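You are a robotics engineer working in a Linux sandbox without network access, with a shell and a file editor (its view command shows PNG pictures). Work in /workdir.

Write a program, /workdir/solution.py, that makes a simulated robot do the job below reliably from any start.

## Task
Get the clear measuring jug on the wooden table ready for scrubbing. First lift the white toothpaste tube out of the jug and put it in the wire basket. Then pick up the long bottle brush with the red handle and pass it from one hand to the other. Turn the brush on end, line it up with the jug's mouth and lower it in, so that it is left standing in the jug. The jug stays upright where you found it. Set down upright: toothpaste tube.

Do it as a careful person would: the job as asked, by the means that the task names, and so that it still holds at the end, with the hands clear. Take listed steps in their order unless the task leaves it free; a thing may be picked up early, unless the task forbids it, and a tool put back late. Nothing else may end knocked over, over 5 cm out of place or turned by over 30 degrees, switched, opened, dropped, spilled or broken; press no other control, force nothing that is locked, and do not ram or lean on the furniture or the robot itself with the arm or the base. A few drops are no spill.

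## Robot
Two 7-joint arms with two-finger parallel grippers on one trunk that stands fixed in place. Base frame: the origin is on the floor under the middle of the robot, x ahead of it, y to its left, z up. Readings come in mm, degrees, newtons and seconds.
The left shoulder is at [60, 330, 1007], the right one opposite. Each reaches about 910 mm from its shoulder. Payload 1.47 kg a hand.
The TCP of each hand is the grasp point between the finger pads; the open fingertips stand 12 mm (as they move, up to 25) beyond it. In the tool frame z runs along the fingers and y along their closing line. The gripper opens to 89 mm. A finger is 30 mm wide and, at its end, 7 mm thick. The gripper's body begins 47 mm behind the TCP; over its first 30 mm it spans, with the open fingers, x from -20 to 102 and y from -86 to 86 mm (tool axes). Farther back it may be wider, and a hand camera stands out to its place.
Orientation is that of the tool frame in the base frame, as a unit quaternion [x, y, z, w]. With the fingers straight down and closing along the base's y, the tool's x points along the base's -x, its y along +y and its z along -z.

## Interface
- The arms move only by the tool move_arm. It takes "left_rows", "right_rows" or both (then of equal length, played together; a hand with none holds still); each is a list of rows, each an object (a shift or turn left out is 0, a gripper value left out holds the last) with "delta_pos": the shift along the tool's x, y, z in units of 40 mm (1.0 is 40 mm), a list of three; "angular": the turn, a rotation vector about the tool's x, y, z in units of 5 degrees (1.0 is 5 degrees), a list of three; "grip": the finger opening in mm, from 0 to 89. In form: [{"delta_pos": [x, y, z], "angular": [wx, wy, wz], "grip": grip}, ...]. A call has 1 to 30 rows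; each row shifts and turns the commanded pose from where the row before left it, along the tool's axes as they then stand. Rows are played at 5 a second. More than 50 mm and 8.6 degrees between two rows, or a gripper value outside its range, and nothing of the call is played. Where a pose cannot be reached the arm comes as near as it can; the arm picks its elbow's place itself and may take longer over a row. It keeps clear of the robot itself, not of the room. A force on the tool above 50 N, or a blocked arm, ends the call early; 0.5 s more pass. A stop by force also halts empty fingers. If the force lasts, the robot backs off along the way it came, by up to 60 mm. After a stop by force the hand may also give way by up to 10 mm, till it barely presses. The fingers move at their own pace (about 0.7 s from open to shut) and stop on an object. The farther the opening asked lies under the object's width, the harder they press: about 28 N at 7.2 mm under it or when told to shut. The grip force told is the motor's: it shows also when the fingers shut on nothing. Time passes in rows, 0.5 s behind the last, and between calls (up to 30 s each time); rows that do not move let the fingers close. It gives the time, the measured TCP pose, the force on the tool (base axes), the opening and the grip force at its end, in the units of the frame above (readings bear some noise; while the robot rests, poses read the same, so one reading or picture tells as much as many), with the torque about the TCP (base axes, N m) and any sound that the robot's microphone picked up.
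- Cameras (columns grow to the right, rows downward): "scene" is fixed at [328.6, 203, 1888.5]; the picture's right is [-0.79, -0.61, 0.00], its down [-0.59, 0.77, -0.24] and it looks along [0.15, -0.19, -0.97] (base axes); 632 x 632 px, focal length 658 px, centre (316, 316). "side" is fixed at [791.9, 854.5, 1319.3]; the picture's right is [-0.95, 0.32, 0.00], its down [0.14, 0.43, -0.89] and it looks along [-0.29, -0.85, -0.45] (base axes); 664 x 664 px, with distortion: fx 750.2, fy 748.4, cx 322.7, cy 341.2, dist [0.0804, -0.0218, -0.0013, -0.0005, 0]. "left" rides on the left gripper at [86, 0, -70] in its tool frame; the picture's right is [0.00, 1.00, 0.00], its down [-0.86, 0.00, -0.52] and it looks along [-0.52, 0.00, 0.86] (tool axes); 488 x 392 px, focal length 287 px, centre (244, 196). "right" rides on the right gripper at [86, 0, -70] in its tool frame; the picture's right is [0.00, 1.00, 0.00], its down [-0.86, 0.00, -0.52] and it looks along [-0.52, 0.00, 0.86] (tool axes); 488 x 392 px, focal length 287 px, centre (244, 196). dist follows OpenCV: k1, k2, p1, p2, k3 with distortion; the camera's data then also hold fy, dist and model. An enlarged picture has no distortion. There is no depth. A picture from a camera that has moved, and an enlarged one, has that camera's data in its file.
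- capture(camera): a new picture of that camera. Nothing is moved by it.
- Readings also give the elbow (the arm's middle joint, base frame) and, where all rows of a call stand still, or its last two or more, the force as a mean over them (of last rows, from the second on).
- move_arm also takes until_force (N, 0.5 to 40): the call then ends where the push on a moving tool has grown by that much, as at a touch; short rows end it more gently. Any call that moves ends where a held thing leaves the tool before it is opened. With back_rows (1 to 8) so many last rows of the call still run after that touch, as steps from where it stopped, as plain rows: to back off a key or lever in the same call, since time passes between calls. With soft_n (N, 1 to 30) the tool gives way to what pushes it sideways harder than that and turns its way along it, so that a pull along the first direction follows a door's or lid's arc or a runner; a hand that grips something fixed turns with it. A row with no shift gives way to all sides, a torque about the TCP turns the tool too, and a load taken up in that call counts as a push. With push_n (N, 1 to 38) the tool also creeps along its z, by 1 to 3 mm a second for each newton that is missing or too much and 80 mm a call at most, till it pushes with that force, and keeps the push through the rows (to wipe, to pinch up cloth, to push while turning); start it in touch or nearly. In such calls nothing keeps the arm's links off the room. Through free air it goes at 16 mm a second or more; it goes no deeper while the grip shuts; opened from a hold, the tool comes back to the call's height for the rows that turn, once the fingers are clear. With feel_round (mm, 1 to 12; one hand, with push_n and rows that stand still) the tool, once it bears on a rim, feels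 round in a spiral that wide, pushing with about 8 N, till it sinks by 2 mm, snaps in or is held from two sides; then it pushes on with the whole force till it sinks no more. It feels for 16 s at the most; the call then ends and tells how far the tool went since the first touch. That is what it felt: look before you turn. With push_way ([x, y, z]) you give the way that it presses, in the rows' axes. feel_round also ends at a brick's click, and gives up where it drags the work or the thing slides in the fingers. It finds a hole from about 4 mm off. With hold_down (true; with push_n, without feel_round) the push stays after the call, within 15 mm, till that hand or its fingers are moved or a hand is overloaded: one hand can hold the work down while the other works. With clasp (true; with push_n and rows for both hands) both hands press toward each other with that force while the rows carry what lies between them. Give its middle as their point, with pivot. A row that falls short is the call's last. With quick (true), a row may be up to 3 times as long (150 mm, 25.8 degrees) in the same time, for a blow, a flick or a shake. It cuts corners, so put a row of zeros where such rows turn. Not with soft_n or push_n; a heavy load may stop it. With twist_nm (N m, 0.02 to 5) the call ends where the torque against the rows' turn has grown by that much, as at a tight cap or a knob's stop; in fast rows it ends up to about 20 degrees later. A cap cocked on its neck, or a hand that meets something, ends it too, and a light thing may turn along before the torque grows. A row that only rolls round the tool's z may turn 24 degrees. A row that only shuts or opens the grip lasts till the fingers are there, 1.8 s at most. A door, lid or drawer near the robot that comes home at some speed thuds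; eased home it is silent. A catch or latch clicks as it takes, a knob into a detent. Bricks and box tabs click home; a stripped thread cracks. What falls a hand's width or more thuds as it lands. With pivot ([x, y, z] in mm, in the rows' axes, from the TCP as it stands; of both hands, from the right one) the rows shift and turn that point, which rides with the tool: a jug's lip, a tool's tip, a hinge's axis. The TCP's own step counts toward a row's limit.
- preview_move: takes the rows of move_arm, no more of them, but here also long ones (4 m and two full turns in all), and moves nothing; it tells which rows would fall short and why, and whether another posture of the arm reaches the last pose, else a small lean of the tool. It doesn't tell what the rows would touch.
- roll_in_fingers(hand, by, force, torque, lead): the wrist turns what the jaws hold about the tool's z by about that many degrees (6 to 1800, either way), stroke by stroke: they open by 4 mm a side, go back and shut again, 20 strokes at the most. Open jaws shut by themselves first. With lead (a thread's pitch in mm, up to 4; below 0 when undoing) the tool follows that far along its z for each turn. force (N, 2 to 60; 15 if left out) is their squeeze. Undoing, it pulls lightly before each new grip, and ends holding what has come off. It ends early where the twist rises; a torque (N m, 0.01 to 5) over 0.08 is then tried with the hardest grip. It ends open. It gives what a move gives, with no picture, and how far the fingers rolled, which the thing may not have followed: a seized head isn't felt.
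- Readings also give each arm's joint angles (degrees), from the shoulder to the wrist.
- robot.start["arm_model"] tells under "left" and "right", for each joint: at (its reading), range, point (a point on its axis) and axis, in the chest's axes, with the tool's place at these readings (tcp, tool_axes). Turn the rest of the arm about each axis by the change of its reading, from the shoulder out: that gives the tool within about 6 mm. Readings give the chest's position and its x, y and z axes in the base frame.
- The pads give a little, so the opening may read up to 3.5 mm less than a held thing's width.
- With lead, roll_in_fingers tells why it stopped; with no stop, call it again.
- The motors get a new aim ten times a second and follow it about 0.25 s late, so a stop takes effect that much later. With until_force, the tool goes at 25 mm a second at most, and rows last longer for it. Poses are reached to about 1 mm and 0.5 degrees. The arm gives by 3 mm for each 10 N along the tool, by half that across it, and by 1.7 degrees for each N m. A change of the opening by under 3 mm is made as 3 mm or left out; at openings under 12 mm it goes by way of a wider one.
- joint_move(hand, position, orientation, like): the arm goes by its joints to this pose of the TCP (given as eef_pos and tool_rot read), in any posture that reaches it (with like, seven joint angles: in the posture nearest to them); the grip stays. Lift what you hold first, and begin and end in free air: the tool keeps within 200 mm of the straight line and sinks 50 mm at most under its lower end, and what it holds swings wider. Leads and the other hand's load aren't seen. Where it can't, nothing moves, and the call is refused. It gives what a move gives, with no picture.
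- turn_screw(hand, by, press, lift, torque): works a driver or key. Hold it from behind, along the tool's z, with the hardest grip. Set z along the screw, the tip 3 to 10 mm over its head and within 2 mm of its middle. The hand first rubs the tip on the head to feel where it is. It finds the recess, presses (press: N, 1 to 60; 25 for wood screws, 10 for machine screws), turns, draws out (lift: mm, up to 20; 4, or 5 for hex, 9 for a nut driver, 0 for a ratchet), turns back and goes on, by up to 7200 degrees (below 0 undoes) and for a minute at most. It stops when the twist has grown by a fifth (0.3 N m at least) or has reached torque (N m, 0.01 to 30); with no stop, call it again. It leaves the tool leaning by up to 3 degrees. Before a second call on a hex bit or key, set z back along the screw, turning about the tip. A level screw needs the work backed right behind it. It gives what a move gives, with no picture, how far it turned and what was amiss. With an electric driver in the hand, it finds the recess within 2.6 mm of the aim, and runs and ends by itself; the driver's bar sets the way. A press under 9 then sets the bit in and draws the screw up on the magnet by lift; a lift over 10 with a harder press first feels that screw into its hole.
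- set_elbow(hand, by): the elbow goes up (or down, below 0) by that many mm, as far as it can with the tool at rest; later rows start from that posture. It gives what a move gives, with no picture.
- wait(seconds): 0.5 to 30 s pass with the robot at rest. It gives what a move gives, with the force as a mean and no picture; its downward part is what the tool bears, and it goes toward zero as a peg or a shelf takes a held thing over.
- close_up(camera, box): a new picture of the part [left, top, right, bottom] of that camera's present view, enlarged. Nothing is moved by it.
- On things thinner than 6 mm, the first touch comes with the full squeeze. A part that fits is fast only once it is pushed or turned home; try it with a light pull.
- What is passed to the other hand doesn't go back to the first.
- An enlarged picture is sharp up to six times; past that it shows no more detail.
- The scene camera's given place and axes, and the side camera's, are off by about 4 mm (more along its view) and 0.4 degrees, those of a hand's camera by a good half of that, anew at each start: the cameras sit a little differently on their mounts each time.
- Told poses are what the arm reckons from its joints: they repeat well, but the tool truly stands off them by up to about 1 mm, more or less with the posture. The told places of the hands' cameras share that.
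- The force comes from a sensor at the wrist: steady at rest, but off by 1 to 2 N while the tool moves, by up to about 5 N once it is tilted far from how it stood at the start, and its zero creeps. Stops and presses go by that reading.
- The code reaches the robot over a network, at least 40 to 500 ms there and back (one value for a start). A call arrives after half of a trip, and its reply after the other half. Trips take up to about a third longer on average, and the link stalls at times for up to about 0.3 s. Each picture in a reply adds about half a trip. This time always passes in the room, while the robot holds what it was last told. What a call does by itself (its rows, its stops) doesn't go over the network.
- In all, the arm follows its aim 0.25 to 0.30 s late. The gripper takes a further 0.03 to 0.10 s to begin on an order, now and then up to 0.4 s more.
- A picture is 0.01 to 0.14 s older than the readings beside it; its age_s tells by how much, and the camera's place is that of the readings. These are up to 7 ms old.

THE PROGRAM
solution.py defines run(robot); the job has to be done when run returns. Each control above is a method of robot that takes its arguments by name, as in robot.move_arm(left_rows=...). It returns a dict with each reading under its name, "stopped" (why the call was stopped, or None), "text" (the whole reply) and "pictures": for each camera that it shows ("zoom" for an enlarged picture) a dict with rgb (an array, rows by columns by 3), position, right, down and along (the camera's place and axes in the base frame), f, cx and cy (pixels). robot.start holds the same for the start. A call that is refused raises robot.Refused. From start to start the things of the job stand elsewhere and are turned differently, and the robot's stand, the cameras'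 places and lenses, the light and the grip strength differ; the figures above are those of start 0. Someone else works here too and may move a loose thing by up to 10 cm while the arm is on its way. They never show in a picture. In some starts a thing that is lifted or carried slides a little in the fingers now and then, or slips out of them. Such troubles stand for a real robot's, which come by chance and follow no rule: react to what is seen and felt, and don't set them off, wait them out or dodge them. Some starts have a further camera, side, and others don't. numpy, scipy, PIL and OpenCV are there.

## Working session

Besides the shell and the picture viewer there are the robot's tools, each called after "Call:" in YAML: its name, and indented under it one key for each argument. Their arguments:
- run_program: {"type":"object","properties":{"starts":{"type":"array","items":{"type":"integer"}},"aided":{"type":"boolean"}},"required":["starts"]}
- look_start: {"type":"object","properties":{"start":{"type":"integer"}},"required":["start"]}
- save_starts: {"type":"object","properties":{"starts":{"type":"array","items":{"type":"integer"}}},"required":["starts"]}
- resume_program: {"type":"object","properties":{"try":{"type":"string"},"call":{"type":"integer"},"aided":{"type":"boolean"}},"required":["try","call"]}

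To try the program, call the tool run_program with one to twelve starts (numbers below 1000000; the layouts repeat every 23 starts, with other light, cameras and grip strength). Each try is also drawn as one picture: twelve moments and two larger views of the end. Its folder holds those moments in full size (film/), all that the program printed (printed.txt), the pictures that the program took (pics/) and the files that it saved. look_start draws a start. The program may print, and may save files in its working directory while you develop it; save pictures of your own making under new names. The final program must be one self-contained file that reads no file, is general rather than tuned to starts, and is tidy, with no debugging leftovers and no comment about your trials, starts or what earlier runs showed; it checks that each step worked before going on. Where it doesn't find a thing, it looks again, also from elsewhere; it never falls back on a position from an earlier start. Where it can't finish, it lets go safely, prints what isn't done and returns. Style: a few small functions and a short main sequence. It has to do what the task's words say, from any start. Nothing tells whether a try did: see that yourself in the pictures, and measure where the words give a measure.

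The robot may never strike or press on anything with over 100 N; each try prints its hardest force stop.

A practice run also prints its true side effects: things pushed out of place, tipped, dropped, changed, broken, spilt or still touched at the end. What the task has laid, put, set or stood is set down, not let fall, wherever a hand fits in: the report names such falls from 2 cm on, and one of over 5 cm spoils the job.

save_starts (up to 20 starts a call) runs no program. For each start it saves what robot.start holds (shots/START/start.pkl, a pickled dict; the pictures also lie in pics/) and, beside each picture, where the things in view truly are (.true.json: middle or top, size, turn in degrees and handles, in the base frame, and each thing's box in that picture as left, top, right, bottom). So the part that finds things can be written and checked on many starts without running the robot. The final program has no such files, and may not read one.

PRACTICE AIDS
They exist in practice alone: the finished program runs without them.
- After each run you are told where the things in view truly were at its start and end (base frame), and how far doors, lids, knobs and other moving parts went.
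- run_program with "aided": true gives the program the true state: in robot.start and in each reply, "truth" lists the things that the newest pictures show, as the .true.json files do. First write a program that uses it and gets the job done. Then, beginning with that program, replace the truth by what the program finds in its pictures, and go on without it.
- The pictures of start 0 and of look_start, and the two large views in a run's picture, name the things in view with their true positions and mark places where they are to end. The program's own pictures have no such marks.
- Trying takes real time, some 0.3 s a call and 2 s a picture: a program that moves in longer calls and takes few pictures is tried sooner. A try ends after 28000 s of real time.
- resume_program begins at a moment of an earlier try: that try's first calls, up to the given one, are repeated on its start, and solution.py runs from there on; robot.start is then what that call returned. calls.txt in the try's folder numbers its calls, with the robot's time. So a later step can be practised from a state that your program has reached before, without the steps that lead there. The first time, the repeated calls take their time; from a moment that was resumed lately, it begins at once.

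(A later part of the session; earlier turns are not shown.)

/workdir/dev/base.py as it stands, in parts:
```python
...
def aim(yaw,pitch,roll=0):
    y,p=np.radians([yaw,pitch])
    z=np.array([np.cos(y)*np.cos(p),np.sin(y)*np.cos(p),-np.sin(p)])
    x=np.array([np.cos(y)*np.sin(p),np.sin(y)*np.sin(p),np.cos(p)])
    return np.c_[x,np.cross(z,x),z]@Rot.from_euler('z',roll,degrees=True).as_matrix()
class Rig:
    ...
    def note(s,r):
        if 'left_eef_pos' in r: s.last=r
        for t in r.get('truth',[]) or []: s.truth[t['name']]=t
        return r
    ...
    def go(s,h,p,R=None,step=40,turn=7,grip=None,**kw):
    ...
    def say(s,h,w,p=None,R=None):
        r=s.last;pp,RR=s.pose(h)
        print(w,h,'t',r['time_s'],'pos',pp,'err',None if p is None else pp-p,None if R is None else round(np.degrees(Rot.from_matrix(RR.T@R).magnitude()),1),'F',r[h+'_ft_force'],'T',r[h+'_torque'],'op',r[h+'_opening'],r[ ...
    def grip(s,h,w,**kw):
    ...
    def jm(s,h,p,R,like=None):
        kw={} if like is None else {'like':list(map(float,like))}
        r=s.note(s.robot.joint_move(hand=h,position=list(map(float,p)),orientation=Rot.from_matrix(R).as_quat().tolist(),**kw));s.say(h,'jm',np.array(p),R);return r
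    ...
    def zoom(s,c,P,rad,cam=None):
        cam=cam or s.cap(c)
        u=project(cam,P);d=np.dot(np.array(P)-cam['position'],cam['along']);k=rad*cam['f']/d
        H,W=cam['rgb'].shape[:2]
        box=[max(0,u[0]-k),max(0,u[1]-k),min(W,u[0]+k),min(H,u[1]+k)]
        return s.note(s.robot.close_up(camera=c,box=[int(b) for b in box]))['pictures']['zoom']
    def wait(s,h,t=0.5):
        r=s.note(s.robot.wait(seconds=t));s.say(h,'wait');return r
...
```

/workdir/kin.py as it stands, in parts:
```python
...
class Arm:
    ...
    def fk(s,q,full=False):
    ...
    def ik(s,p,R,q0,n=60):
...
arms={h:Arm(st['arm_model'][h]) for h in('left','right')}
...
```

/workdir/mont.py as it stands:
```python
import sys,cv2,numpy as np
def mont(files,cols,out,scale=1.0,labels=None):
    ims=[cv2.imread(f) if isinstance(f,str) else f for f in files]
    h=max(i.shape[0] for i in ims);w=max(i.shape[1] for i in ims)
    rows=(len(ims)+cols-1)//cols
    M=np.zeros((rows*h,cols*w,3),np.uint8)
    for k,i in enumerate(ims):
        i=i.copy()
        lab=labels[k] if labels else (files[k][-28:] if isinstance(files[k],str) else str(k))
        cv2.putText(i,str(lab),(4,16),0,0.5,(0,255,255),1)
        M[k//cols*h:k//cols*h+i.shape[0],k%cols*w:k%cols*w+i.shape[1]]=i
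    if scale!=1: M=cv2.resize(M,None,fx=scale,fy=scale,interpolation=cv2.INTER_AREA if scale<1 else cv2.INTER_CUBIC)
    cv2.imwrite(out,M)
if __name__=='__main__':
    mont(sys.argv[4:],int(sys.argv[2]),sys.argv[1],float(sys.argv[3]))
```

```bash
cd /workdir/runs/003_start0; ls . pics film | tr '\n' ' '; cut -c1-260 printed.txt | head -60; cat calls.txt | head -20
```

```text
.: calls.txt film film.png pics printed.txt solution.py  film: 00_0s.png 01_0s.png 02_1s.png 03_1s.png 04_1s.png 05_8s.png 06_14s.png 07_19s.png 08_27s.png 09_27s.png 10_32s.png 11_35s.png  pics: 000_left.json 000_left.png 000_right.json 000_right.png 000_scene.json 000_scene.png 000_side.json 000_side.png 001_side.json 001_side.png 002_zoom.json 002_zoom.png 003_scene.json 003_scene.png 004_zoom.json 004_zoom.png 005_scene.json 005_scene.png 006_zoom.json 006_zoom.png 007_side.json 007_side.png 008_zoom.json 008_zoom.png 009_scene.json 009_scene.png 010_zoom.json 010_zoom.png 015_right.json 015_right.png 016_zoom.json 016_zoom.png 018_right.json 018_right.png 019_zoom.json 019_zoom.png 022_side.json 022_side.png 023_zoom.json 023_zoom.png 026_side.json 026_side.png 027_zoom.json 027_zoom.png 028_right.json 028_right.png 034_side.json 034_side.png 035_zoom.json 035_zoom.png 038_right.json 038_right.png 040_right.json 040_right.png 044_side.json 044_side.png 045_zoom.json 045_zoom.png 048_right.json 048_right.png 049_side.json 049_side.png 050_zoom.json 050_zoom.png [{'name': 'toothpaste tube', 'centre': [730.0, 131.0, 836.0], 'size': [56.0, 36.0, 165.0], 'yaw': -90.0, 'tilt': 0, 'foot_top_z': [754.0, 919.0]}, {'name': 'basket', 'top': [506.0, -288.0, 755.0], 'size': [260.0, 180.0], 'yaw': 84.0}, {'name': 'bottle brush', 
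go left t 2.8 pos [ 400.1  329.8 1099.5] err [ 0.1 -0.2 -0.5] None F [0.1, -0.3, 0.2] T [0.04, -0.01, 0.0] op 88.8 0.0 q [  66  -42  -43  118  -27   95 -151] None []
jm right t 7.6 pos [ 495.7 -199.1 1108.3] err [-4.3  0.9  8.3] 15.0 F [-0.2, 0.0, 0.6] T [-0.02, 0.03, 0.0] op 88.8 0.2 q [ 60 -28 -30 125 -35  59  29] stopped (right hand): the arm was blocked (forearm on something outside); the commanded pose is now the meas
time_s: 7.6
left_eef_pos: [400.1, 330.2, 1099.7]
left_tool_rot: [0.0, 1.0, 0.0, 0.0]
left_ft_force: [0.0, 0.0, 0.1]
left_torque: [-0.01, 0.01, -0.01]
left_opening: 88.8
left_finger_force: 0.2
left_joint angles: [65.5, -42.3, -42.6, 118.5, -27.2, 94.7, -151.1]
left_elbow: [22.1, 498.1, 1250.0]
right_eef_pos: [495.7, -199.1, 1108.3]
right_tool_rot: [0.962, 0.119, 0.242, 0.051]
right_ft_force: [-0.2, 0.0, 0.6]
right_torque: [-0.02, 0.03, 0.0]
right_opening: 88.8
right_finger_force: 0.2
right_joint angles: [60.3, -28.5, -30.3, 125.4, -35.3, 59.3, 29.0]
right_elbow: [33.2, -430.0, 1286.0]
the right forearm leant on something, up to 74 N
chest position: [0.1, -0.1, 1007.0]
chest axes: [[1.0, 0.0, 0.0001], [0.0, 1.0, 0.0001], [-0.0001, -0.0001, 1.0]]
hardest press of base, trunk or arm so far: 73 N
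stops so far: 1
stopped (right hand): the arm was blocked (forearm on something outside); the commanded pose is now the measured one
go right t 10.3 pos [599.9 131.5 999.4] err [-0.1  0.5 -0.6] 0.3 F [0.2, 0.2, 0.0] T [-0.01, 0.03, -0.02] op 88.8 0.1 q [ 66  28 -22  95 -68  35 101] None []
time_s: 10.3
left_eef_pos: [400.1, 330.2, 1099.7]
left_tool_rot: [0.0, 1.0, 0.0, 0.0]
left_ft_force: [-0.1, 0.3, -0.2]
left_torque: [-0.04, -0.02, 0.0]
left_opening: 88.8
left_finger_force: 0.1
left_joint angles: [65.5, -42.3, -42.6, 118.6, -27.2, 94.7, -151.1]
left_elbow: [22.1, 498.1, 1250.0]
right_eef_pos: [599.9, 131.5, 999.4]
right_tool_rot: [0.867, 0.001, 0.498, -0.001]
right_ft_force: [0.2, 0.2, 0.0]
right_torque: [-0.01, 0.03, -0.02]
right_opening: 88.8
right_finger_force: 0.1
right_joint angles: [66.1, 27.9, -21.8, 94.7, -67.9, 34.8, 100.6]
right_elbow: [151.2, -173.0, 1242.8]
right joints allow a turn about the tool's z of: [150.0, -270.0]
chest position: [0.1, 0.1, 1007.0]
chest axes: [[1.0, 0.0001, 0.0], [-0.0001, 1.0, 0.0], [0.0, 0.0, 1.0]]
hardest press of base, trunk or arm so far: 73 N
stops so far: 1
go right t 11.9 pos [669.6 130.5 943.7] err [ 0.2 -0.5  0.7] 0.3 F [0.2, 0.8, 0.6] T [-0.07, 0.09, -0.11] op 74.9 0.0 q [ 59  42 -22  83 -67  28 101] None []
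go right t 13.9 pos [730.2 131.1 907.9] err [ 0.2  0.1 -0.1] 0.5 F [0.0, 0.8, 0.9] T [-0.06, 0.12, -0.12] op 74.9 0.0 q [ 51  54 -20  68 -62  26  96] None []
wait right t 15.2 pos [730.1 131.2 908.3] err None None F [-0.1, 0.6, 0.6] T [-0.06, 0.09, -0.08] op 74.9 0.1 q [ 51  54 -20  68 -62  26  96] None []
grip right t 17.0 pos [730.  131.2 908.2] err None None F [-0.1, 0.8, 0.7] T [-0.07, 0.1, -0.1] op 55.4 17.1 q [ 51  54 -20  68 -62  26  96] None []
go right t 18.3 pos [729.8 131.  927.6] err [-0.2  0.  -0.4] 0.3 F [0.1, 0.8, -1.0] T [-0.06, 0.08, -0.09] op 55.4 17.4 q [ 51  52 -19  68 -61  27  93] None []
wait right t 19.4 pos [730.  131.  928.1] err None None F [0.2, 0.7, -1.3] T [-0.06, 0.04, -0.08] op 55.4 16.7 q [ 51  52 -19  68 -61  27  93] None []
go right t 21.6 pos [ 730.5  131.1 1088.5] err [0.5 0.1 0.5] 0.3 F [0.8, 0.8, -1.2] T [-0.06, 0.1, -0.1] op 55.4 16.8 q [ 47  44 -10  58 -49  40  70] None []
wait right t 22.7 pos [ 730.2  131.5 1088.6] err None None F [0.3, 0.5, -0.8] T [-0.04, 0.11, -0.06] op 55.4 16.4 q [ 47  44 -10  58 -49  40  70] None []
{'name': 'toothpaste tube', 'centre': [730.0, 131.0, 1017.0], 'size': [56.0, 36.0, 165.0], 'yaw': -90.0, 'tilt': 1, 'foot_top_z': [934.0, 1099.0]}
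go right t 26.7 pos [ 525.4 -254.7 1087.9] err [19.4 33.3 -2.1] 0.4 F [0.0, 0.8, -0.6] T [-0.07, 0.1, -0.09] op 55.4 16.5 q [ 36 -34 -32 147 -86  12  72] stopped in row 16 (right hand): the arm was blocked; the commanded pose is now the measured one []
go right t 28.2 pos [ 518.9 -267.9 1030.8] err [ 12.9  20.1 105.8] 0.3 F [0.4, 0.9, -0.8] T [-0.08, 0.11, -0.1] op 55.4 16.8 q [  38  -30  -38  148 -115   10   99] stopped in row 4 (right hand): the arm was blocked (forearm on something outside); the commanded
1 0.1 s capture
2 0.2 s close_up
3 0.3 s capture
4 0.5 s close_up
5 0.6 s capture
6 0.7 s close_up
7 0.8 s capture
8 0.9 s close_up
9 1.1 s capture
10 1.2 s close_up
11 2.8 s move_arm
12 7.6 s joint_move
13 10.3 s move_arm
14 10.4 s capture
15 10.5 s close_up
16 11.9 s move_arm
17 12.0 s capture
18 12.1 s close_up
19 13.9 s move_arm
20 14.0 s capture
```

View /workdir/runs/003_start0/film.png

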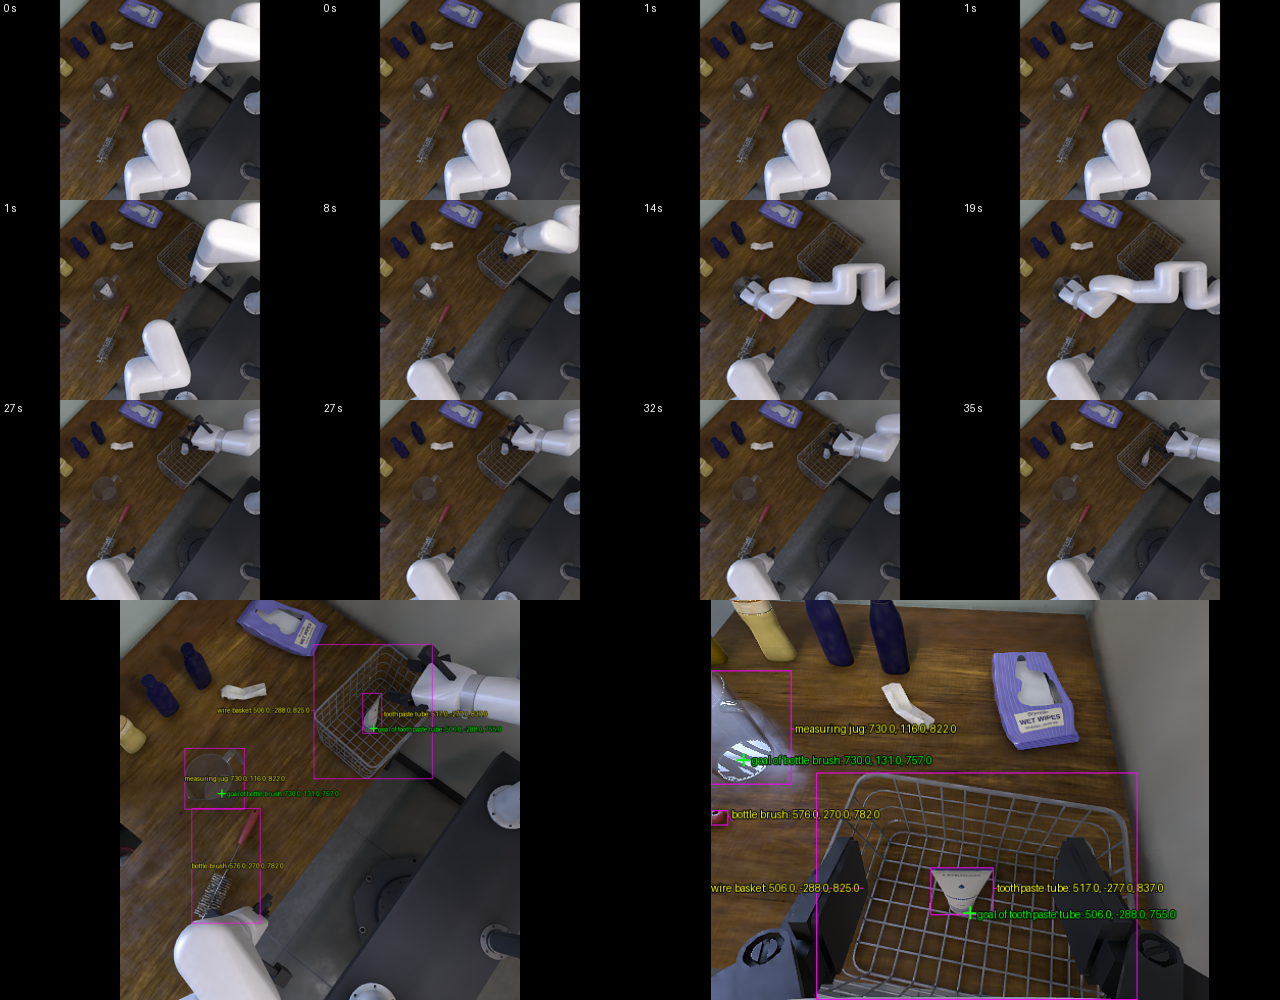

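```bash
cd /workdir; cat > util.py <<'E'
import numpy as np,cv2,json,pickle,glob
from mont import mont
def loadpic(path):
    c=json.load(open(path.replace('.png','.json')))
    c={k:(np.array(v) if isinstance(v,list) else v) for k,v in c.items()}
    c['rgb']=cv2.imread(path)[:,:,::-1].copy();return c
def start(s): return pickle.load(open(f'/workdir/shots/{s}/start.pkl','rb'))
def truth(s):
    T={}
    for f in glob.glob(f'/workdir/shots/{s}/pics/*.true.json'):
        for t in json.load(open(f))['things']: T[t['name']]=t
    return T
def project(cam,P):
    d=np.asarray(P,float)-cam['position'];z=d@cam['along']
    x=d@cam['right']/z;y=d@cam['down']/z
    if 'dist' in cam:
        k1,k2,p1,p2,k3=cam['dist'];r=x*x+y*y;s=1+r*(k1+r*(k2+r*k3))
        x,y=x*s+2*p1*x*y+p2*(r+2*x*x),y*s+p1*(r+2*y*y)+2*p2*x*y
    return np.stack([cam['cx']+cam['f']*x,cam['cy']+cam.get('fy',cam['f'])*y],-1)
def ray(cam,u,v):
    d=cam['along']+cam['right']*(u-cam['cx'])/cam['f']+cam['down']*(v-cam['cy'])/cam.get('fy',cam['f']);return d/np.linalg.norm(d)
def onz(cam,u,v,z):
    d=ray(cam,u,v);return cam['position']+d*(z-cam['position'][2])/d[2]
def ortho(cam,z,x0,x1,y0,y1,res):
    X,Y=np.meshgrid(np.arange(x1,x0,-res),np.arange(y1,y0,-res),indexing='ij')
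    u=project(cam,np.stack([X,Y,0*X+z],-1)).astype(np.float32)-0.5
    return cv2.remap(cam['rgb'],u[...,0],u[...,1],cv2.INTER_LINEAR)
E
cat > t2.py <<'E'
from util import *
ims=[];labs=[]
for s in range(23):
    st=start(s);im=ortho(st['pictures']['right'],750,300,1200,-800,100,3)[:,:,::-1].copy()
    for y in range(-800,100,100): cv2.line(im,(int((100-y)/3),0),(int((100-y)/3),300),(0,255,0) if y==-500 else (90,90,90),1)
    for x in range(300,1200,100): cv2.line(im,(0,int((1200-x)/3)),(20,int((1200-x)/3)),(0,255,0) if x==500 else (200,200,200),1)
    ims.append(im);labs.append(s)
mont(ims,6,'v/a.png',1,labs)
from kin import *
np.set_printoptions(precision=0,suppress=True)
for q in ([60.3, -28.5, -30.3, 125.4, -35.3, 59.3, 29.0],[36,-34,-32,147,-86,12,72],[38,-30,-38,148,-115,10,99],[37,-28,-37,148,-121,9,106],[21,-46,-24,161,-77,7,62]):
    p,R,P,A=arms['right'].fk(np.array(q,float),True);print(P[3],P[4],A[3]*100,p)
E
python3 t2.py
```

```text
[  33. -430. 1286.] [ 329. -241. 1301.] [-53.  81.  24.] [ 496. -199. 1108.]
[ -26. -427. 1275.] [ 306. -350. 1191.] [-14.  94.  30.] [ 524. -260. 1087.]
[  -7. -424. 1281.] [ 318. -363. 1163.] [-7. 95. 31.] [ 518. -274. 1026.]
[  -1. -416. 1285.] [ 321. -359. 1158.] [-6. 96. 28.] [ 515. -272. 1011.]
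[ -98. -414. 1245.] [ 239. -365. 1159.] [-6. 95. 29.] [ 464. -275. 1068.]
```

View /workdir/v/a.png

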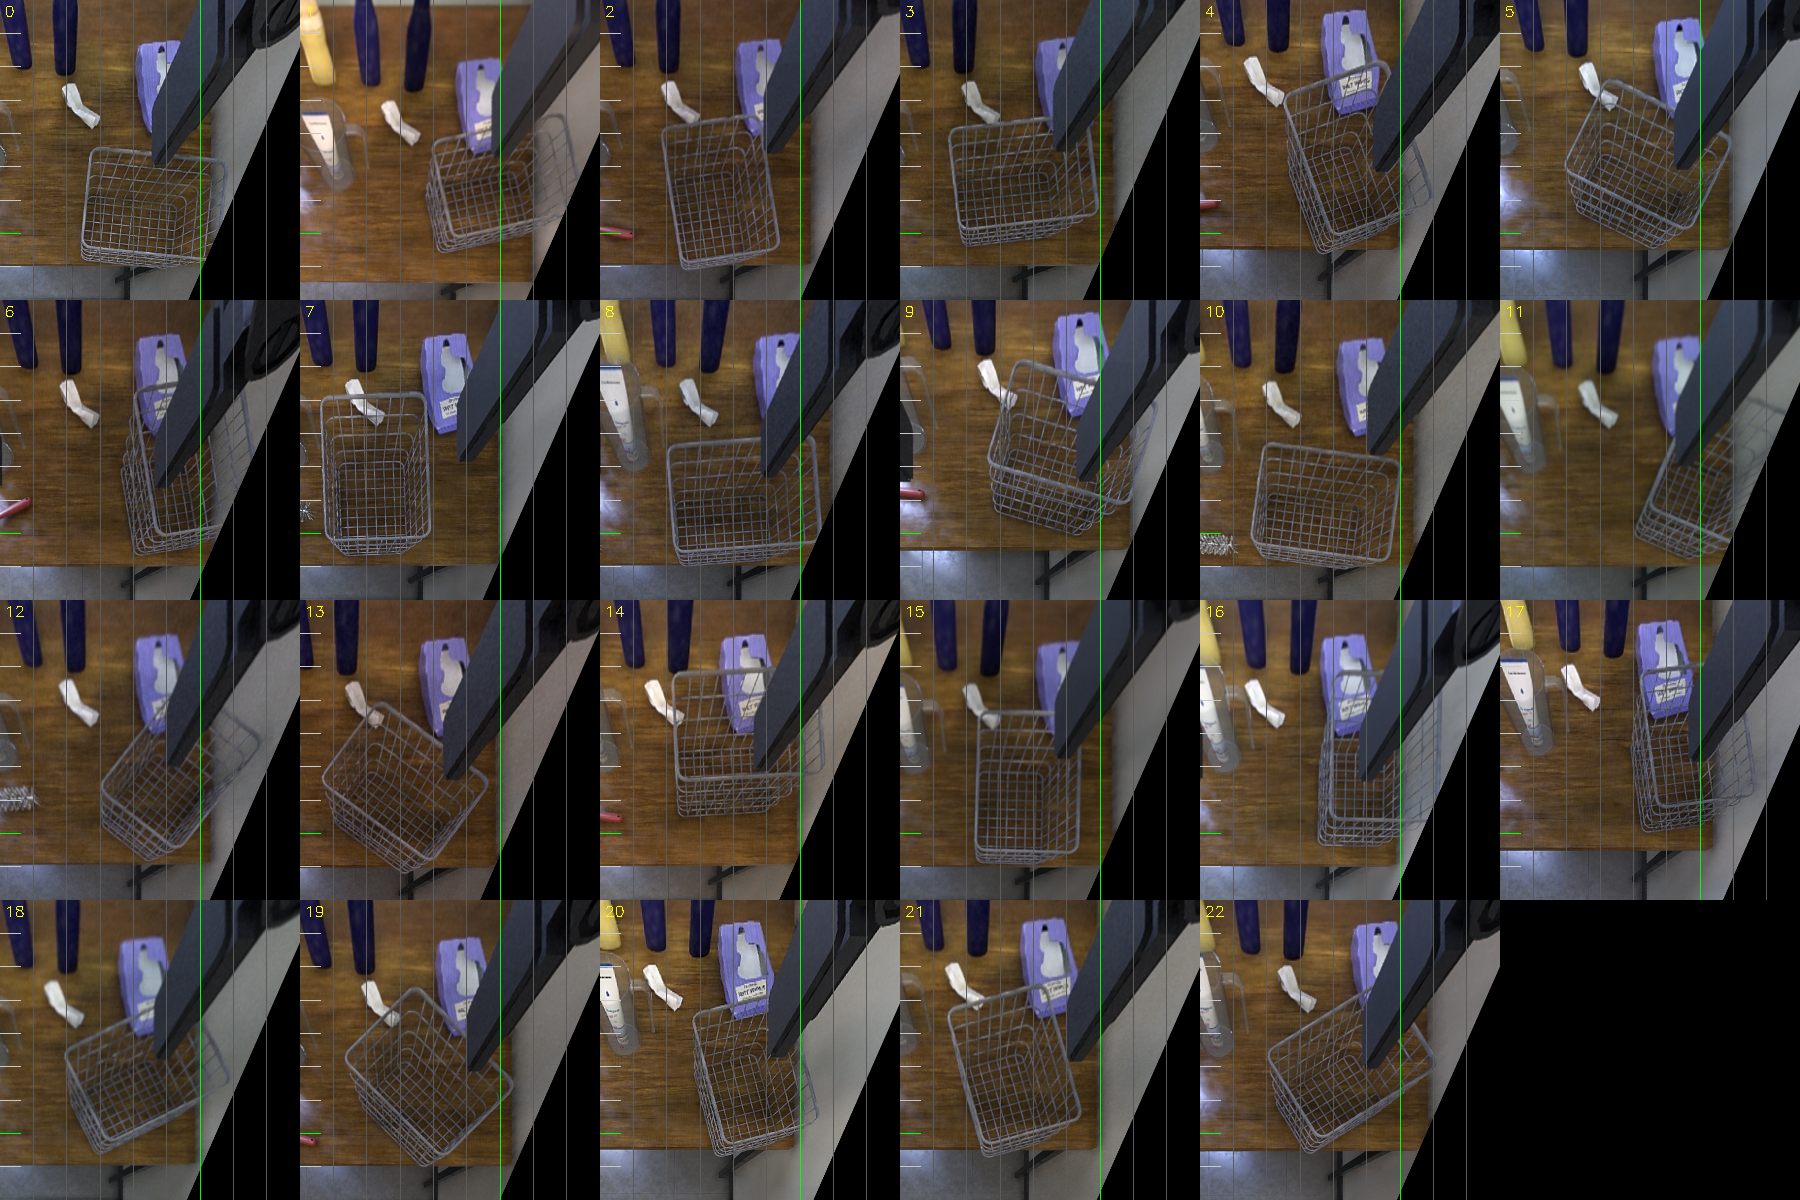

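```bash
cd /workdir/runs/003_start0/pics; python3 -c "
import cv2,glob,json
for f in sorted(glob.glob('*zoom.png')): print(f,cv2.imread(f).shape,json.load(open(f[:-3]+'json'))['f'])
"; cat 016_zoom.json; cd /workdir; P=runs/003_start0/pics; python3 mont.py v/a.png 3 0.9 $P/002_zoom.png $P/004_zoom.png $P/006_zoom.png $P/016_zoom.png $P/027_zoom.png $P/028_right.png
```

```text
002_zoom.png (664, 664, 3) 2560.5
004_zoom.png (632, 632, 3) 3152.1
006_zoom.png (632, 632, 3) 1926.3
008_zoom.png (664, 664, 3) 1479.6
010_zoom.png (632, 632, 3) 1926.3
016_zoom.png (392, 488, 3) 551.0
019_zoom.png (392, 488, 3) 429.0
023_zoom.png (664, 664, 3) 2094.4
027_zoom.png (664, 664, 3) 2094.4
035_zoom.png (664, 664, 3) 1935.8
045_zoom.png (664, 664, 3) 2092.2
050_zoom.png (664, 664, 3) 2092.2
{"position": [580.7, 132.5, 1108.3], "right": [0.0002, -1.0, -0.0039], "down": [-0.8773, 0.0017, -0.4799], "along": [0.4799, 0.0035, -0.8773], "f": 551.0, "cx": 241.1, "cy": 197.9, "age_s": 0.052}
```

View /workdir/v/a.png

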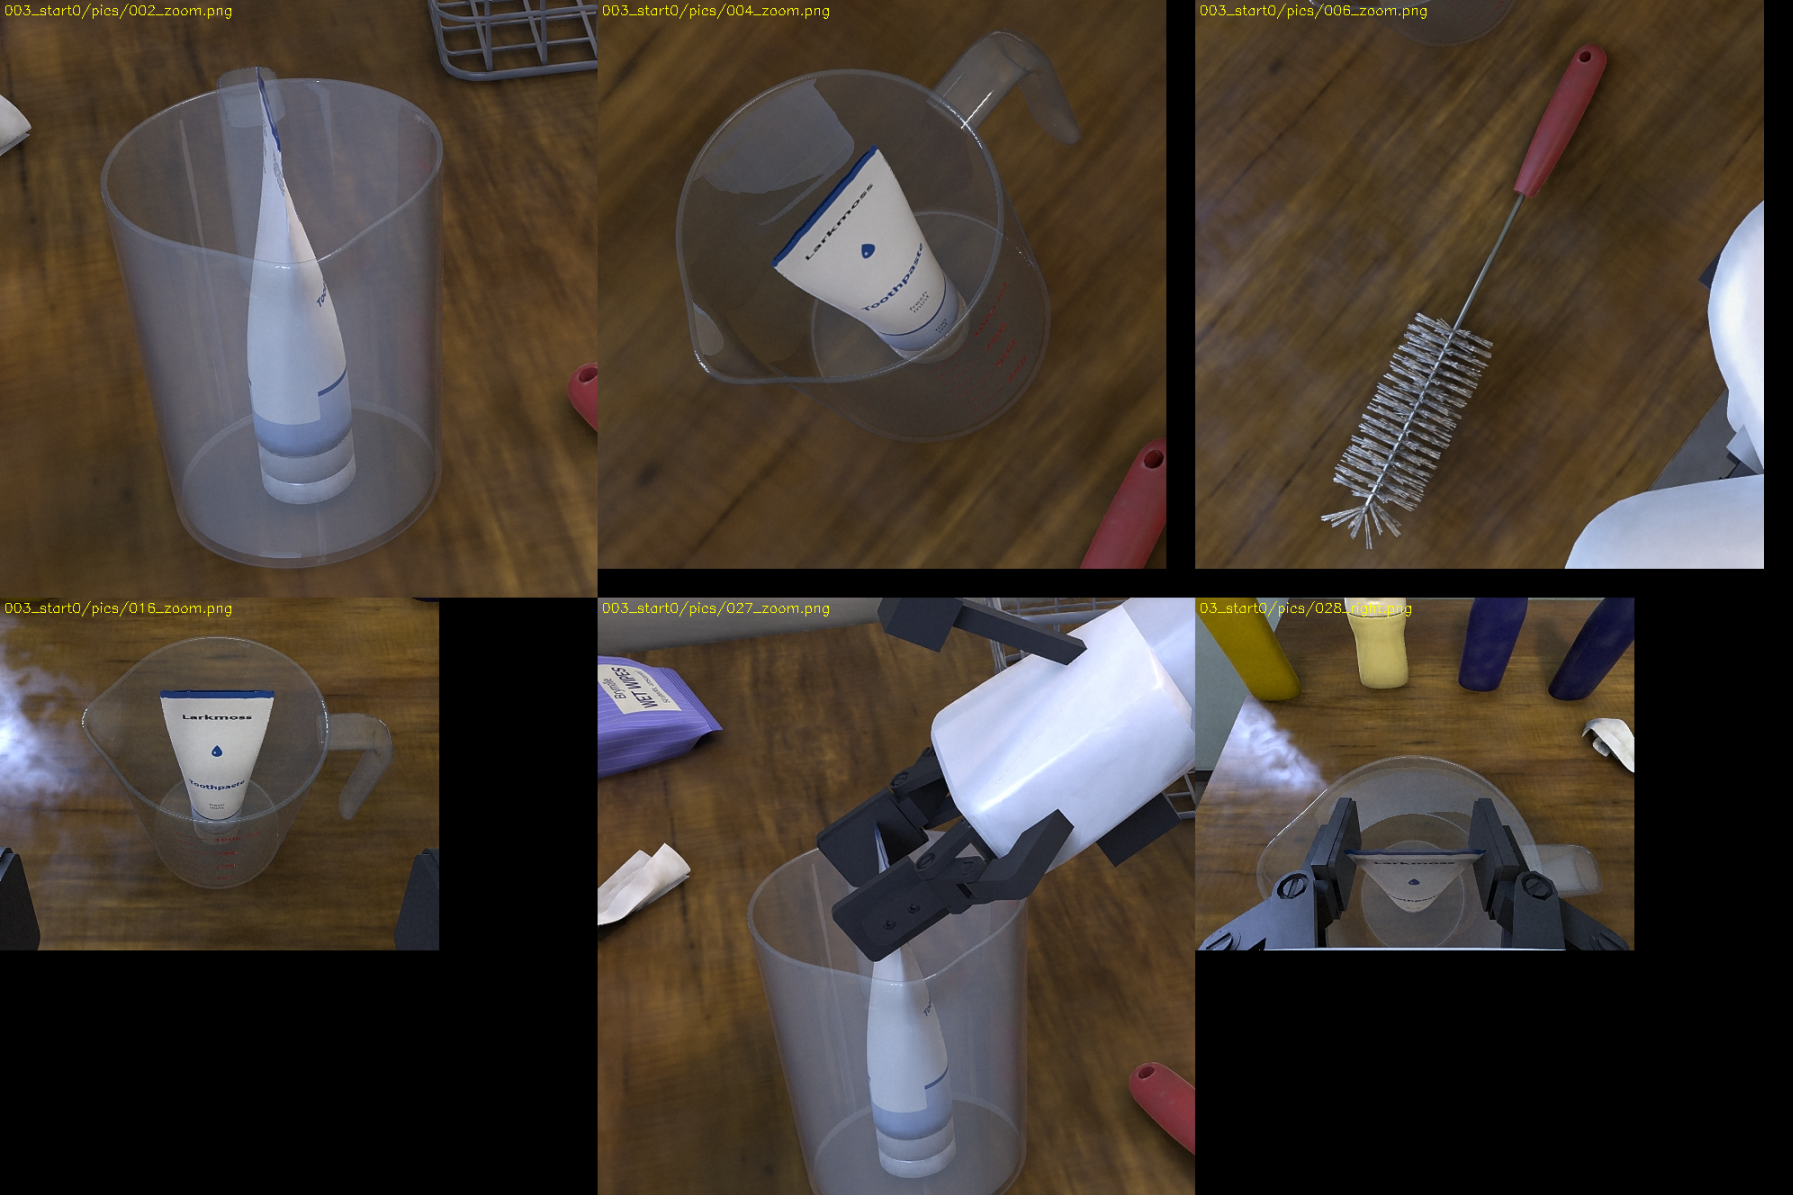

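```bash
cd /workdir; sed -n '/^class Arm/,/^arms=/p' kin.py | head -n -1 > dev/arm.py; python3 - <<'E'
s=open('/workdir/dev/base.py').read()
s=s.replace("r['stopped'],list(r.get('pictures',{})))","'el',np.round(r[h+'_elbow']),r['stopped'])")
open('/workdir/dev/base.py','w').write(s)
E
cat > dev/e2.py <<'E'
def run(robot):
    g=Rig(robot)
    a=Arm(robot.start['arm_model']['right'])
    g.go('left',[380,330,1150])
    print(robot.preview_move(right_rows=[{'angular':[0,0,36]}])['text'])
    print(robot.preview_move(right_rows=[{'angular':[0,0,-36]}])['text'])
    for q in ([20,-10,0,90,0,70,20],[0,-10,30,90,0,70,20],[30,0,0,90,-20,50,40]):
        q=np.array(q,float);p,R=a.fk(q);print(q,p)
        g.jm('right',p,R,like=q)
        g.go('right',p+[0,0,1],R)
        g.wait('right',2)
        r=g.note(robot.move_arm(right_rows=[{}]*10));g.say('right','still')
    R=aim(0,35)
    g.go('right',[680,-5,1080],R)
    for y in (-100,-200,-300):
        g.go('right',[680+(y+5)*0.55,y,1080],R)
    for by in (30,-30,-30,60):
        try:
            r=g.note(robot.set_elbow(hand='right',by=by));g.say('right','elbow %d'%by);print(r['text'].split('\n')[-3:])
        except robot.Refused as e: print('refused',e)
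    g.go('right',[520,-300,1000],R)
    g.go('right',[520,-300,1080],R)
    p=np.array([520,-300,1080.])
    for q0 in ([0,-30,0,140,0,0,0],[-30,-30,0,140,0,0,0],[0,-30,0,140,-90,0,90],[0,-30,0,140,180,0,-170]):
        q,e=a.ik(p,R,q0,200);print(q,e,a.fk(q,True)[2][3])
        try: g.jm('right',p,R,like=q)
        except robot.Refused as e: print('refused',e)
        g.go('right',p+[0,0,-60],R)
        g.go('right',p,R)
E
cat dev/base.py dev/arm.py dev/e2.py > solution.py
```

```text
(no output)
```

Call:
run_program:
  starts: [1]

```text
start 1: the program ran to its end; ended at 63 s after 37 calls; force stops 0; side effects: none; picture: runs/004_start1/film.png
truly, at the start (base frame, mm): toothpaste tube middle [680.0, -5.0, 836.0], turned -90.0 degrees; basket top [566.0, -420.0, 755.0], turned 103.0 degrees; bottle brush middle [609.0, 288.0, 782.0], turned -175.0 degrees; measuring jug middle [680.0, -20.0, 822.0], turned -90.0 degrees
truly, at the end (base frame, mm): toothpaste tube middle [680.0, -5.0, 836.0], turned -90.0 degrees; basket top [566.0, -420.0, 755.0], turned 103.0 degrees; bottle brush middle [609.0, 288.0, 782.0], turned -175.0 degrees; measuring jug middle [680.0, -20.0, 822.0], turned -90.0 degrees; wire basket middle [566.0, -420.0, 825.0], turned 103.0 degrees
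truly, parts that move: navy bottle lid turns from 0 (shut) to 150 (open) degrees: -0 at the start, -0 to -0 on the way, -0 at the end; cream bottle lid turns from 0 (shut) to 150 (open) degrees: -0 at the start, -0 to -0 on the way, -0 at the end; yellow bottle lid turns from 0 (shut) to 150 (open) degrees: -0 at the start, -0 to -0 on the way, -0 at the end; navy bottle lid turns from 0 (shut) to 150 (open) degrees: -0 at the start, -0 to -0 on the way, -0 at the end; navy bottle lid turns from 0 (shut) to 150 (open) degrees: -0 at the start, -0 to -0 on the way, -0 at the end
5.2] 0.0028246373892450052 [ -54.8 -315.2 1281.2]
jm right t 45.2 pos [ 520.2 -299.7 1080.2] err [0.2 0.3 0.2] 0.2 F [0.3, 1.1, 0.5] T [-0.09, 0.08, -0.13] op 88.8 0.0 q [ -4 -33   8 156   1   2   5] el [ -55. -315. 1281.] None
go right t 46.3 pos [ 519.9 -300.  1019.3] err [-0.1  0.  -0.7] 0.1 F [0.6, 0.9, 0.1] T [-0.09, 0.08, -0.13] op 88.8 0.1 q [ -7 -26  12 162   0 -11   6] el [ -18. -309. 1293.] None
go right t 47.4 pos [ 520.2 -300.  1080.7] err [0.2 0.  0.7] 0.3 F [0.4, 1.0, 0.3] T [-0.08, 0.06, -0.13] op 88.8 0.1 q [ -4 -33   8 156   0   3   5] el [ -55. -314. 1281.] None
[ -4.6 -33.    9.7 155.7   4.2   2.1   2.1] 0.012190891410257126 [ -55.  -311.8 1281. ]
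jm right t 48.3 pos [ 520.3 -300.2 1079.9] err [ 0.3 -0.2 -0.1] 0.3 F [0.4, 1.0, 0.5] T [-0.08, 0.08, -0.13] op 88.8 0.1 q [ -4 -33   8 156   0   2   5] el [ -55. -314. 1281.] None
go right t 49.3 pos [ 520.3 -299.4 1020.3] err [0.3 0.6 0.3] 0.3 F [0.7, 1.3, 0.2] T [-0.11, 0.06, -0.16] op 88.8 0.1 q [ -7 -26  12 162   0 -11   6] el [ -18. -310. 1294.] None
go right t 50.3 pos [ 519.6 -300.2 1079.7] err [-0.4 -0.2 -0.3] 0.2 F [0.3, 0.8, 0.2] T [-0.07, 0.06, -0.11] op 88.8 0.1 q [ -4 -33   8 156   0   2   5] el [ -55. -316. 1281.] None
[ 19.9 -33.3 -21.2 150.7 -58.3   9.5  49.5] 0.13581111318373945 [ -46.4 -388.7 1278.8]
jm right t 52.3 pos [ 520.4 -299.8 1080.1] err [0.4 0.2 0.1] 0.4 F [0.4, 1.0, 0.4] T [-0.08, 0.07, -0.13] op 88.8 0.2 q [ 18 -33 -20 151 -56   9  48] el [ -47. -384. 1280.] None
go right t 53.6 pos [ 520.4 -299.9 1019.8] err [ 0.4  0.1 -0.2] 0.7 F [0.5, 1.1, 0.4] T [-0.09, 0.09, -0.14] op 88.8 0.0 q [-28 -25  17 154 -67 -16  65] el [   0. -281. 1294.] None
go right t 54.9 pos [ 519.8 -300.4 1080.4] err [-0.2 -0.4  0.4] 0.5 F [0.4, 1.0, 0.5] T [-0.09, 0.08, -0.13] op 88.8 0.0 q [ 20 -33 -21 151 -58  10  49] el [ -47. -389. 1279.] None
[  -4.4  -19.6   10.9  125.   172.   -19.8 -166.2] 0.23124018153402487 [  11.2 -316.3 1300.3]
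jm right t 60.4 pos [ 520.4 -300.1 1080.4] err [ 0.4 -0.1  0.4] 0.3 F [0.5, 0.9, 0.4] T [-0.07, 0.09, -0.11] op 88.8 0.0 q [   1  -19    9  126  162  -20 -156] el [  12. -323. 1301.] None
go right t 61.5 pos [ 520.  -300.1 1019.2] err [ 0.  -0.1 -0.8] 0.3 F [0.4, 1.0, 0.5] T [-0.07, 0.09, -0.12] op 88.8 0.0 q [ -11  -19   21  135  159   -9 -148] el [  17. -303. 1300.] None
go right t 62.5 pos [ 519.4 -298.3 1080.4] err [-0.6  1.7  0.4] 0.3 F [0.5, 1.0, 0.5] T [-0.07, 0.09, -0.12] op 88.8 0.1 q [  11  -20    3  127  149  -21 -142] el [  12. -336. 1301.] None
```

```bash
cd /workdir/runs/004_start1; sed -e 's/ F \[.*op / op /' printed.txt | cut -c1-300 | head -42
```

```text
go left t 2.4 pos [ 380.   329.2 1149.8] err [ 0.  -0.8 -0.2] None op 88.8 0.2 q [  61  -40  -36  112  -23  101 -153] el [  12.  481. 1259.] None
every row is in reach
right hand would fall short: row 1 (row 1: the arm would meet the robot's body; short by 0.0 mm and 81.0 degrees; another posture of the arm reaches the last pose)
[ 20. -10.   0.  90.   0.  70.  20.] [ 542.8 -154.1 1264.7]
jm right t 6.7 pos [ 542.4 -153.7 1265.2] err [-0.4  0.4  0.5] 0.4 op 88.8 0.1 q [ 20 -10   0  90   0  70  20] el [  60. -330. 1305.] None
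go right t 7.5 pos [ 543.3 -154.5 1264.6] err [ 0.5 -0.4 -1.1] 0.3 op 88.8 0.0 q [ 20 -10   0  90   0  70  20] el [  62. -330. 1305.] None
wait right t 10.1 pos [ 543.2 -154.3 1264.8] err None None op 88.8 0.0 q [ 20 -10   0  90   0  70  20] el [  62. -330. 1305.] None
still right t 12.7 pos [ 543.2 -154.4 1264.8] err None None op 88.8 0.0 q [ 20 -10   0  90   0  70  20] el [  62. -330. 1305.] None
[  0. -10.  30.  90.   0.  70.  20.] [ 501.1  -54.5 1251.9]
jm right t 14.2 pos [ 501.4  -54.4 1251.8] err [ 0.3  0.1 -0.1] 0.4 op 88.8 0.1 q [  1 -10  29  90   0  70  20] el [  53. -305. 1304.] None
go right t 15.0 pos [ 500.6  -55.1 1252.5] err [-0.5 -0.6 -0.4] 0.2 op 88.8 0.1 q [  1 -10  29  90   0  70  20] el [  55. -305. 1304.] None
wait right t 17.6 pos [ 500.6  -55.  1252.7] err None None op 88.8 0.1 q [  1 -10  29  90   0  70  20] el [  55. -305. 1304.] None
still right t 20.2 pos [ 500.6  -55.  1252.7] err None None op 88.8 0.2 q [  1 -10  29  90   0  70  20] el [  55. -305. 1304.] None
[ 30.   0.   0.  90. -20.  50.  40.] [ 613.8  -65.5 1245.7]
jm right t 21.6 pos [ 614.2  -65.5 1245.7] err [ 0.4 -0.   0. ] 0.3 op 88.8 0.0 q [ 19   0  11  90 -20  50  40] el [ 106. -304. 1300.] None
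go right t 22.7 pos [ 613.3  -64.4 1246.4] err [-0.5  1.1 -0.3] 0.3 op 88.8 0.1 q [ 19   0  12  90 -20  50  40] el [ 105. -304. 1300.] None
wait right t 25.3 pos [ 613.8  -65.2 1246.4] err None None op 88.8 0.0 q [ 19   0  11  90 -20  50  40] el [ 106. -304. 1300.] None
still right t 28.0 pos [ 613.8  -65.2 1246.5] err None None op 88.8 0.1 q [ 19   0  11  90 -20  50  40] el [ 106. -304. 1300.] None
go right t 30.4 pos [ 680.2   -5.9 1081.1] err [ 0.2 -0.9  1.1] 0.1 op 88.8 0.0 q [ 25  17   8  97 -63  31  77] el [ 178. -267. 1273.] None
go right t 32.6 pos [ 627.9  -98.7 1078.8] err [ 0.1  1.3 -1.2] 0.3 op 88.8 0.1 q [ 20   0   4 118 -66  21  78] el [ 107. -309. 1300.] None
go right t 33.8 pos [ 572.8 -200.4 1079.8] err [ 0.  -0.4 -0.2] 0.1 op 88.8 0.1 q [ 15 -17  -4 137 -63  12  69] el [  27. -342. 1303.] None
go right t 35.1 pos [ 517.5 -299.4 1079.8] err [-0.2  0.6 -0.2] 0.2 op 88.8 0.1 q [ 18 -34 -20 152 -56   9  48] el [ -50. -384. 1278.] None
elbow 30 right t 36.0 pos [ 518.1 -299.6 1080.1] err None None op 88.8 0.1 q [ 18 -34 -20 151 -56   9  48] el [ -49. -384. 1279.] None
['right hand out of reach, approached as far as the arm can: row 1', 'chest position: [0.0, 0.2, 1006.8]', 'chest axes: [[1.0, 0.0, 0.0], [0.0, 1.0, 0.0], [0.0, 0.0, 1.0]]']
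elbow -30 right t 37.3 pos [ 518.3 -300.1 1080.3] err None None op 88.8 0.1 q [ 46 -43 -41 148 -79  25  62] el [ -34. -475. 1250.] None
['right_elbow: [-33.9, -474.8, 1250.0]', 'chest position: [0.0, 0.1, 1006.8]', 'chest axes: [[1.0, 0.0, 0.0], [0.0, 1.0, 0.0], [0.0, 0.0, 1.0]]']
elbow -30 right t 39.1 pos [ 518.4 -300.8 1079.4] err None None op 88.8 0.0 q [ 45 -42 -40 148 -79  25  62] el [ -34. -473. 1251.] stopped (right hand): the arm was blocked (forearm on something outside); the commanded pose is now the measured one
['chest axes: [[1.0, 0.0, 0.0], [0.0, 1.0, 0.0], [0.0, 0.0, 1.0]]', 'stops so far: 1', 'stopped (right hand): the arm was blocked (forearm on something outside); the commanded pose is now the measured one']
elbow 60 right t 40.3 pos [ 518.4 -300.8 1079.1] err None None op 88.8 0.1 q [ 22 -34 -23 151 -61  11  52] el [ -47. -395. 1277.] None
['chest position: [0.0, 0.3, 1006.8]', 'chest axes: [[1.0, 0.0, 0.0], [0.0, 1.0, 0.0], [0.0, 0.0, 1.0]]', 'stops so far: 1']
go right t 41.8 pos [ 520. -299. 1000.] err [0. 1. 0.] 0.1 op 88.8 0.0 q [  16  -21  -22  145 -118    1  110] el [   8. -366. 1298.] None
go right t 43.2 pos [ 519.2 -300.7 1079.6] err [-0.8 -0.7 -0.4] 0.1 op 88.8 0.1 q [ 21 -34 -22 151 -59  10  50] el [ -47. -392. 1278.] None
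[ -3.7 -32.9   8.  155.7   0.1   2.    5.2] 0.0028246373892450052 [ -54.8 -315.2 1281.2]
jm right t 45.2 pos [ 520.2 -299.7 1080.2] err [0.2 0.3 0.2] 0.2 op 88.8 0.0 q [ -4 -33   8 156   1   2   5] el [ -55. -315. 1281.] None
go right t 46.3 pos [ 519.9 -300.  1019.3] err [-0.1  0.  -0.7] 0.1 op 88.8 0.1 q [ -7 -26  12 162   0 -11   6] el [ -18. -309. 1293.] None
go right t 47.4 pos [ 520.2 -300.  1080.7] err [0.2 0.  0.7] 0.3 op 88.8 0.1 q [ -4 -33   8 156   0   3   5] el [ -55. -314. 1281.] None
[ -4.6 -33.    9.7 155.7   4.2   2.1   2.1] 0.012190891410257126 [ -55.  -311.8 1281. ]
jm right t 48.3 pos [ 520.3 -300.2 1079.9] err [ 0.3 -0.2 -0.1] 0.3 op 88.8 0.1 q [ -4 -33   8 156   0   2   5] el [ -55. -314. 1281.] None
go right t 49.3 pos [ 520.3 -299.4 1020.3] err [0.3 0.6 0.3] 0.3 op 88.8 0.1 q [ -7 -26  12 162   0 -11   6] el [ -18. -310. 1294.] None
go right t 50.3 pos [ 519.6 -300.2 1079.7] err [-0.4 -0.2 -0.3] 0.2 op 88.8 0.1 q [ -4 -33   8 156   0   2   5] el [ -55. -316. 1281.] None
[ 19.9 -33.3 -21.2 150.7 -58.3   9.5  49.5] 0.13581111318373945 [ -46.4 -388.7 1278.8]
jm right t 52.3 pos [ 520.4 -299.8 1080.1] err [0.4 0.2 0.1] 0.4 op 88.8 0.2 q [ 18 -33 -20 151 -56   9  48] el [ -47. -384. 1280.] None
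```

```bash
cd /workdir; cat > t3.py <<'E'
from util import *
P='runs/003_start0/pics/'
def strip(cam,O,ex,ey,xr,yr,res=0.25):
    S,T=np.meshgrid(np.arange(*xr,res),np.arange(*yr,res))
    u=project(cam,O+S[...,None]*ex+T[...,None]*ey).astype(np.float32)-0.5
    im=cv2.remap(cam['rgb'],u[...,0],u[...,1],cv2.INTER_CUBIC)[:,:,::-1].copy()
    im=np.clip(im*1.5,0,255).astype(np.uint8)
    for s in range(int(np.ceil(xr[0]/10)*10),xr[1],10):
        x=int((s-xr[0])/res);cv2.line(im,(x,0),(x,25 if s%50==0 else 10),(0,255,0),1)
        if s%50==0: cv2.putText(im,str(s),(x,40),0,0.5,(0,255,0))
    for s in range(int(np.ceil(yr[0]/10)*10),yr[1],10):
        x=int((s-yr[0])/res);cv2.line(im,(0,x),(25 if s%50==0 else 10,x),(0,255,0),1)
    return im
if __name__=='__main__':
    H=np.array([603,161,763.]);a=np.radians(105);t=np.radians(4.5)
    ex=np.array([np.cos(a)*np.cos(t),np.sin(a)*np.cos(t),np.sin(t)]);ey=np.array([-np.sin(a),np.cos(a),0])
    ims=[strip(loadpic(P+'006_zoom.png'),H,ex,ey,(-70,300),(-45,45))]
    c=loadpic(P+'008_zoom.png');v=H-c['position'];e2=np.cross(ex,v);e2/=np.linalg.norm(e2)
    ims.append(strip(c,H,ex,e2,(-70,300),(-45,45)))
    J=np.array([730,131,895.])
    a=strip(loadpic(P+'016_zoom.png'),J,np.array([0,-1,0]),np.array([-1,0,0]),(-90,110),(-80,80),0.4)
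    b=strip(loadpic(P+'002_zoom.png'),J*[1,1,0]+[0,0,750],np.array([-1,0,0]),np.array([0,1,0]),(-80,80),(-80,80),0.4)
    c=strip(loadpic(P+'002_zoom.png'),J*[1,1,0]+[0,0,750],np.array([-1,0,0]),np.array([0,0,-1]),(-80,80),(-180,20),0.5)
    ims.append(np.hstack([a,b,c]))
    W=max(i.shape[1] for i in ims)
    cv2.imwrite('v/a.png',np.vstack([np.pad(i,((0,0),(0,W-i.shape[1]),(0,0))) for i in ims]))
E
python3 t3.py
```

```text
(no output)
```

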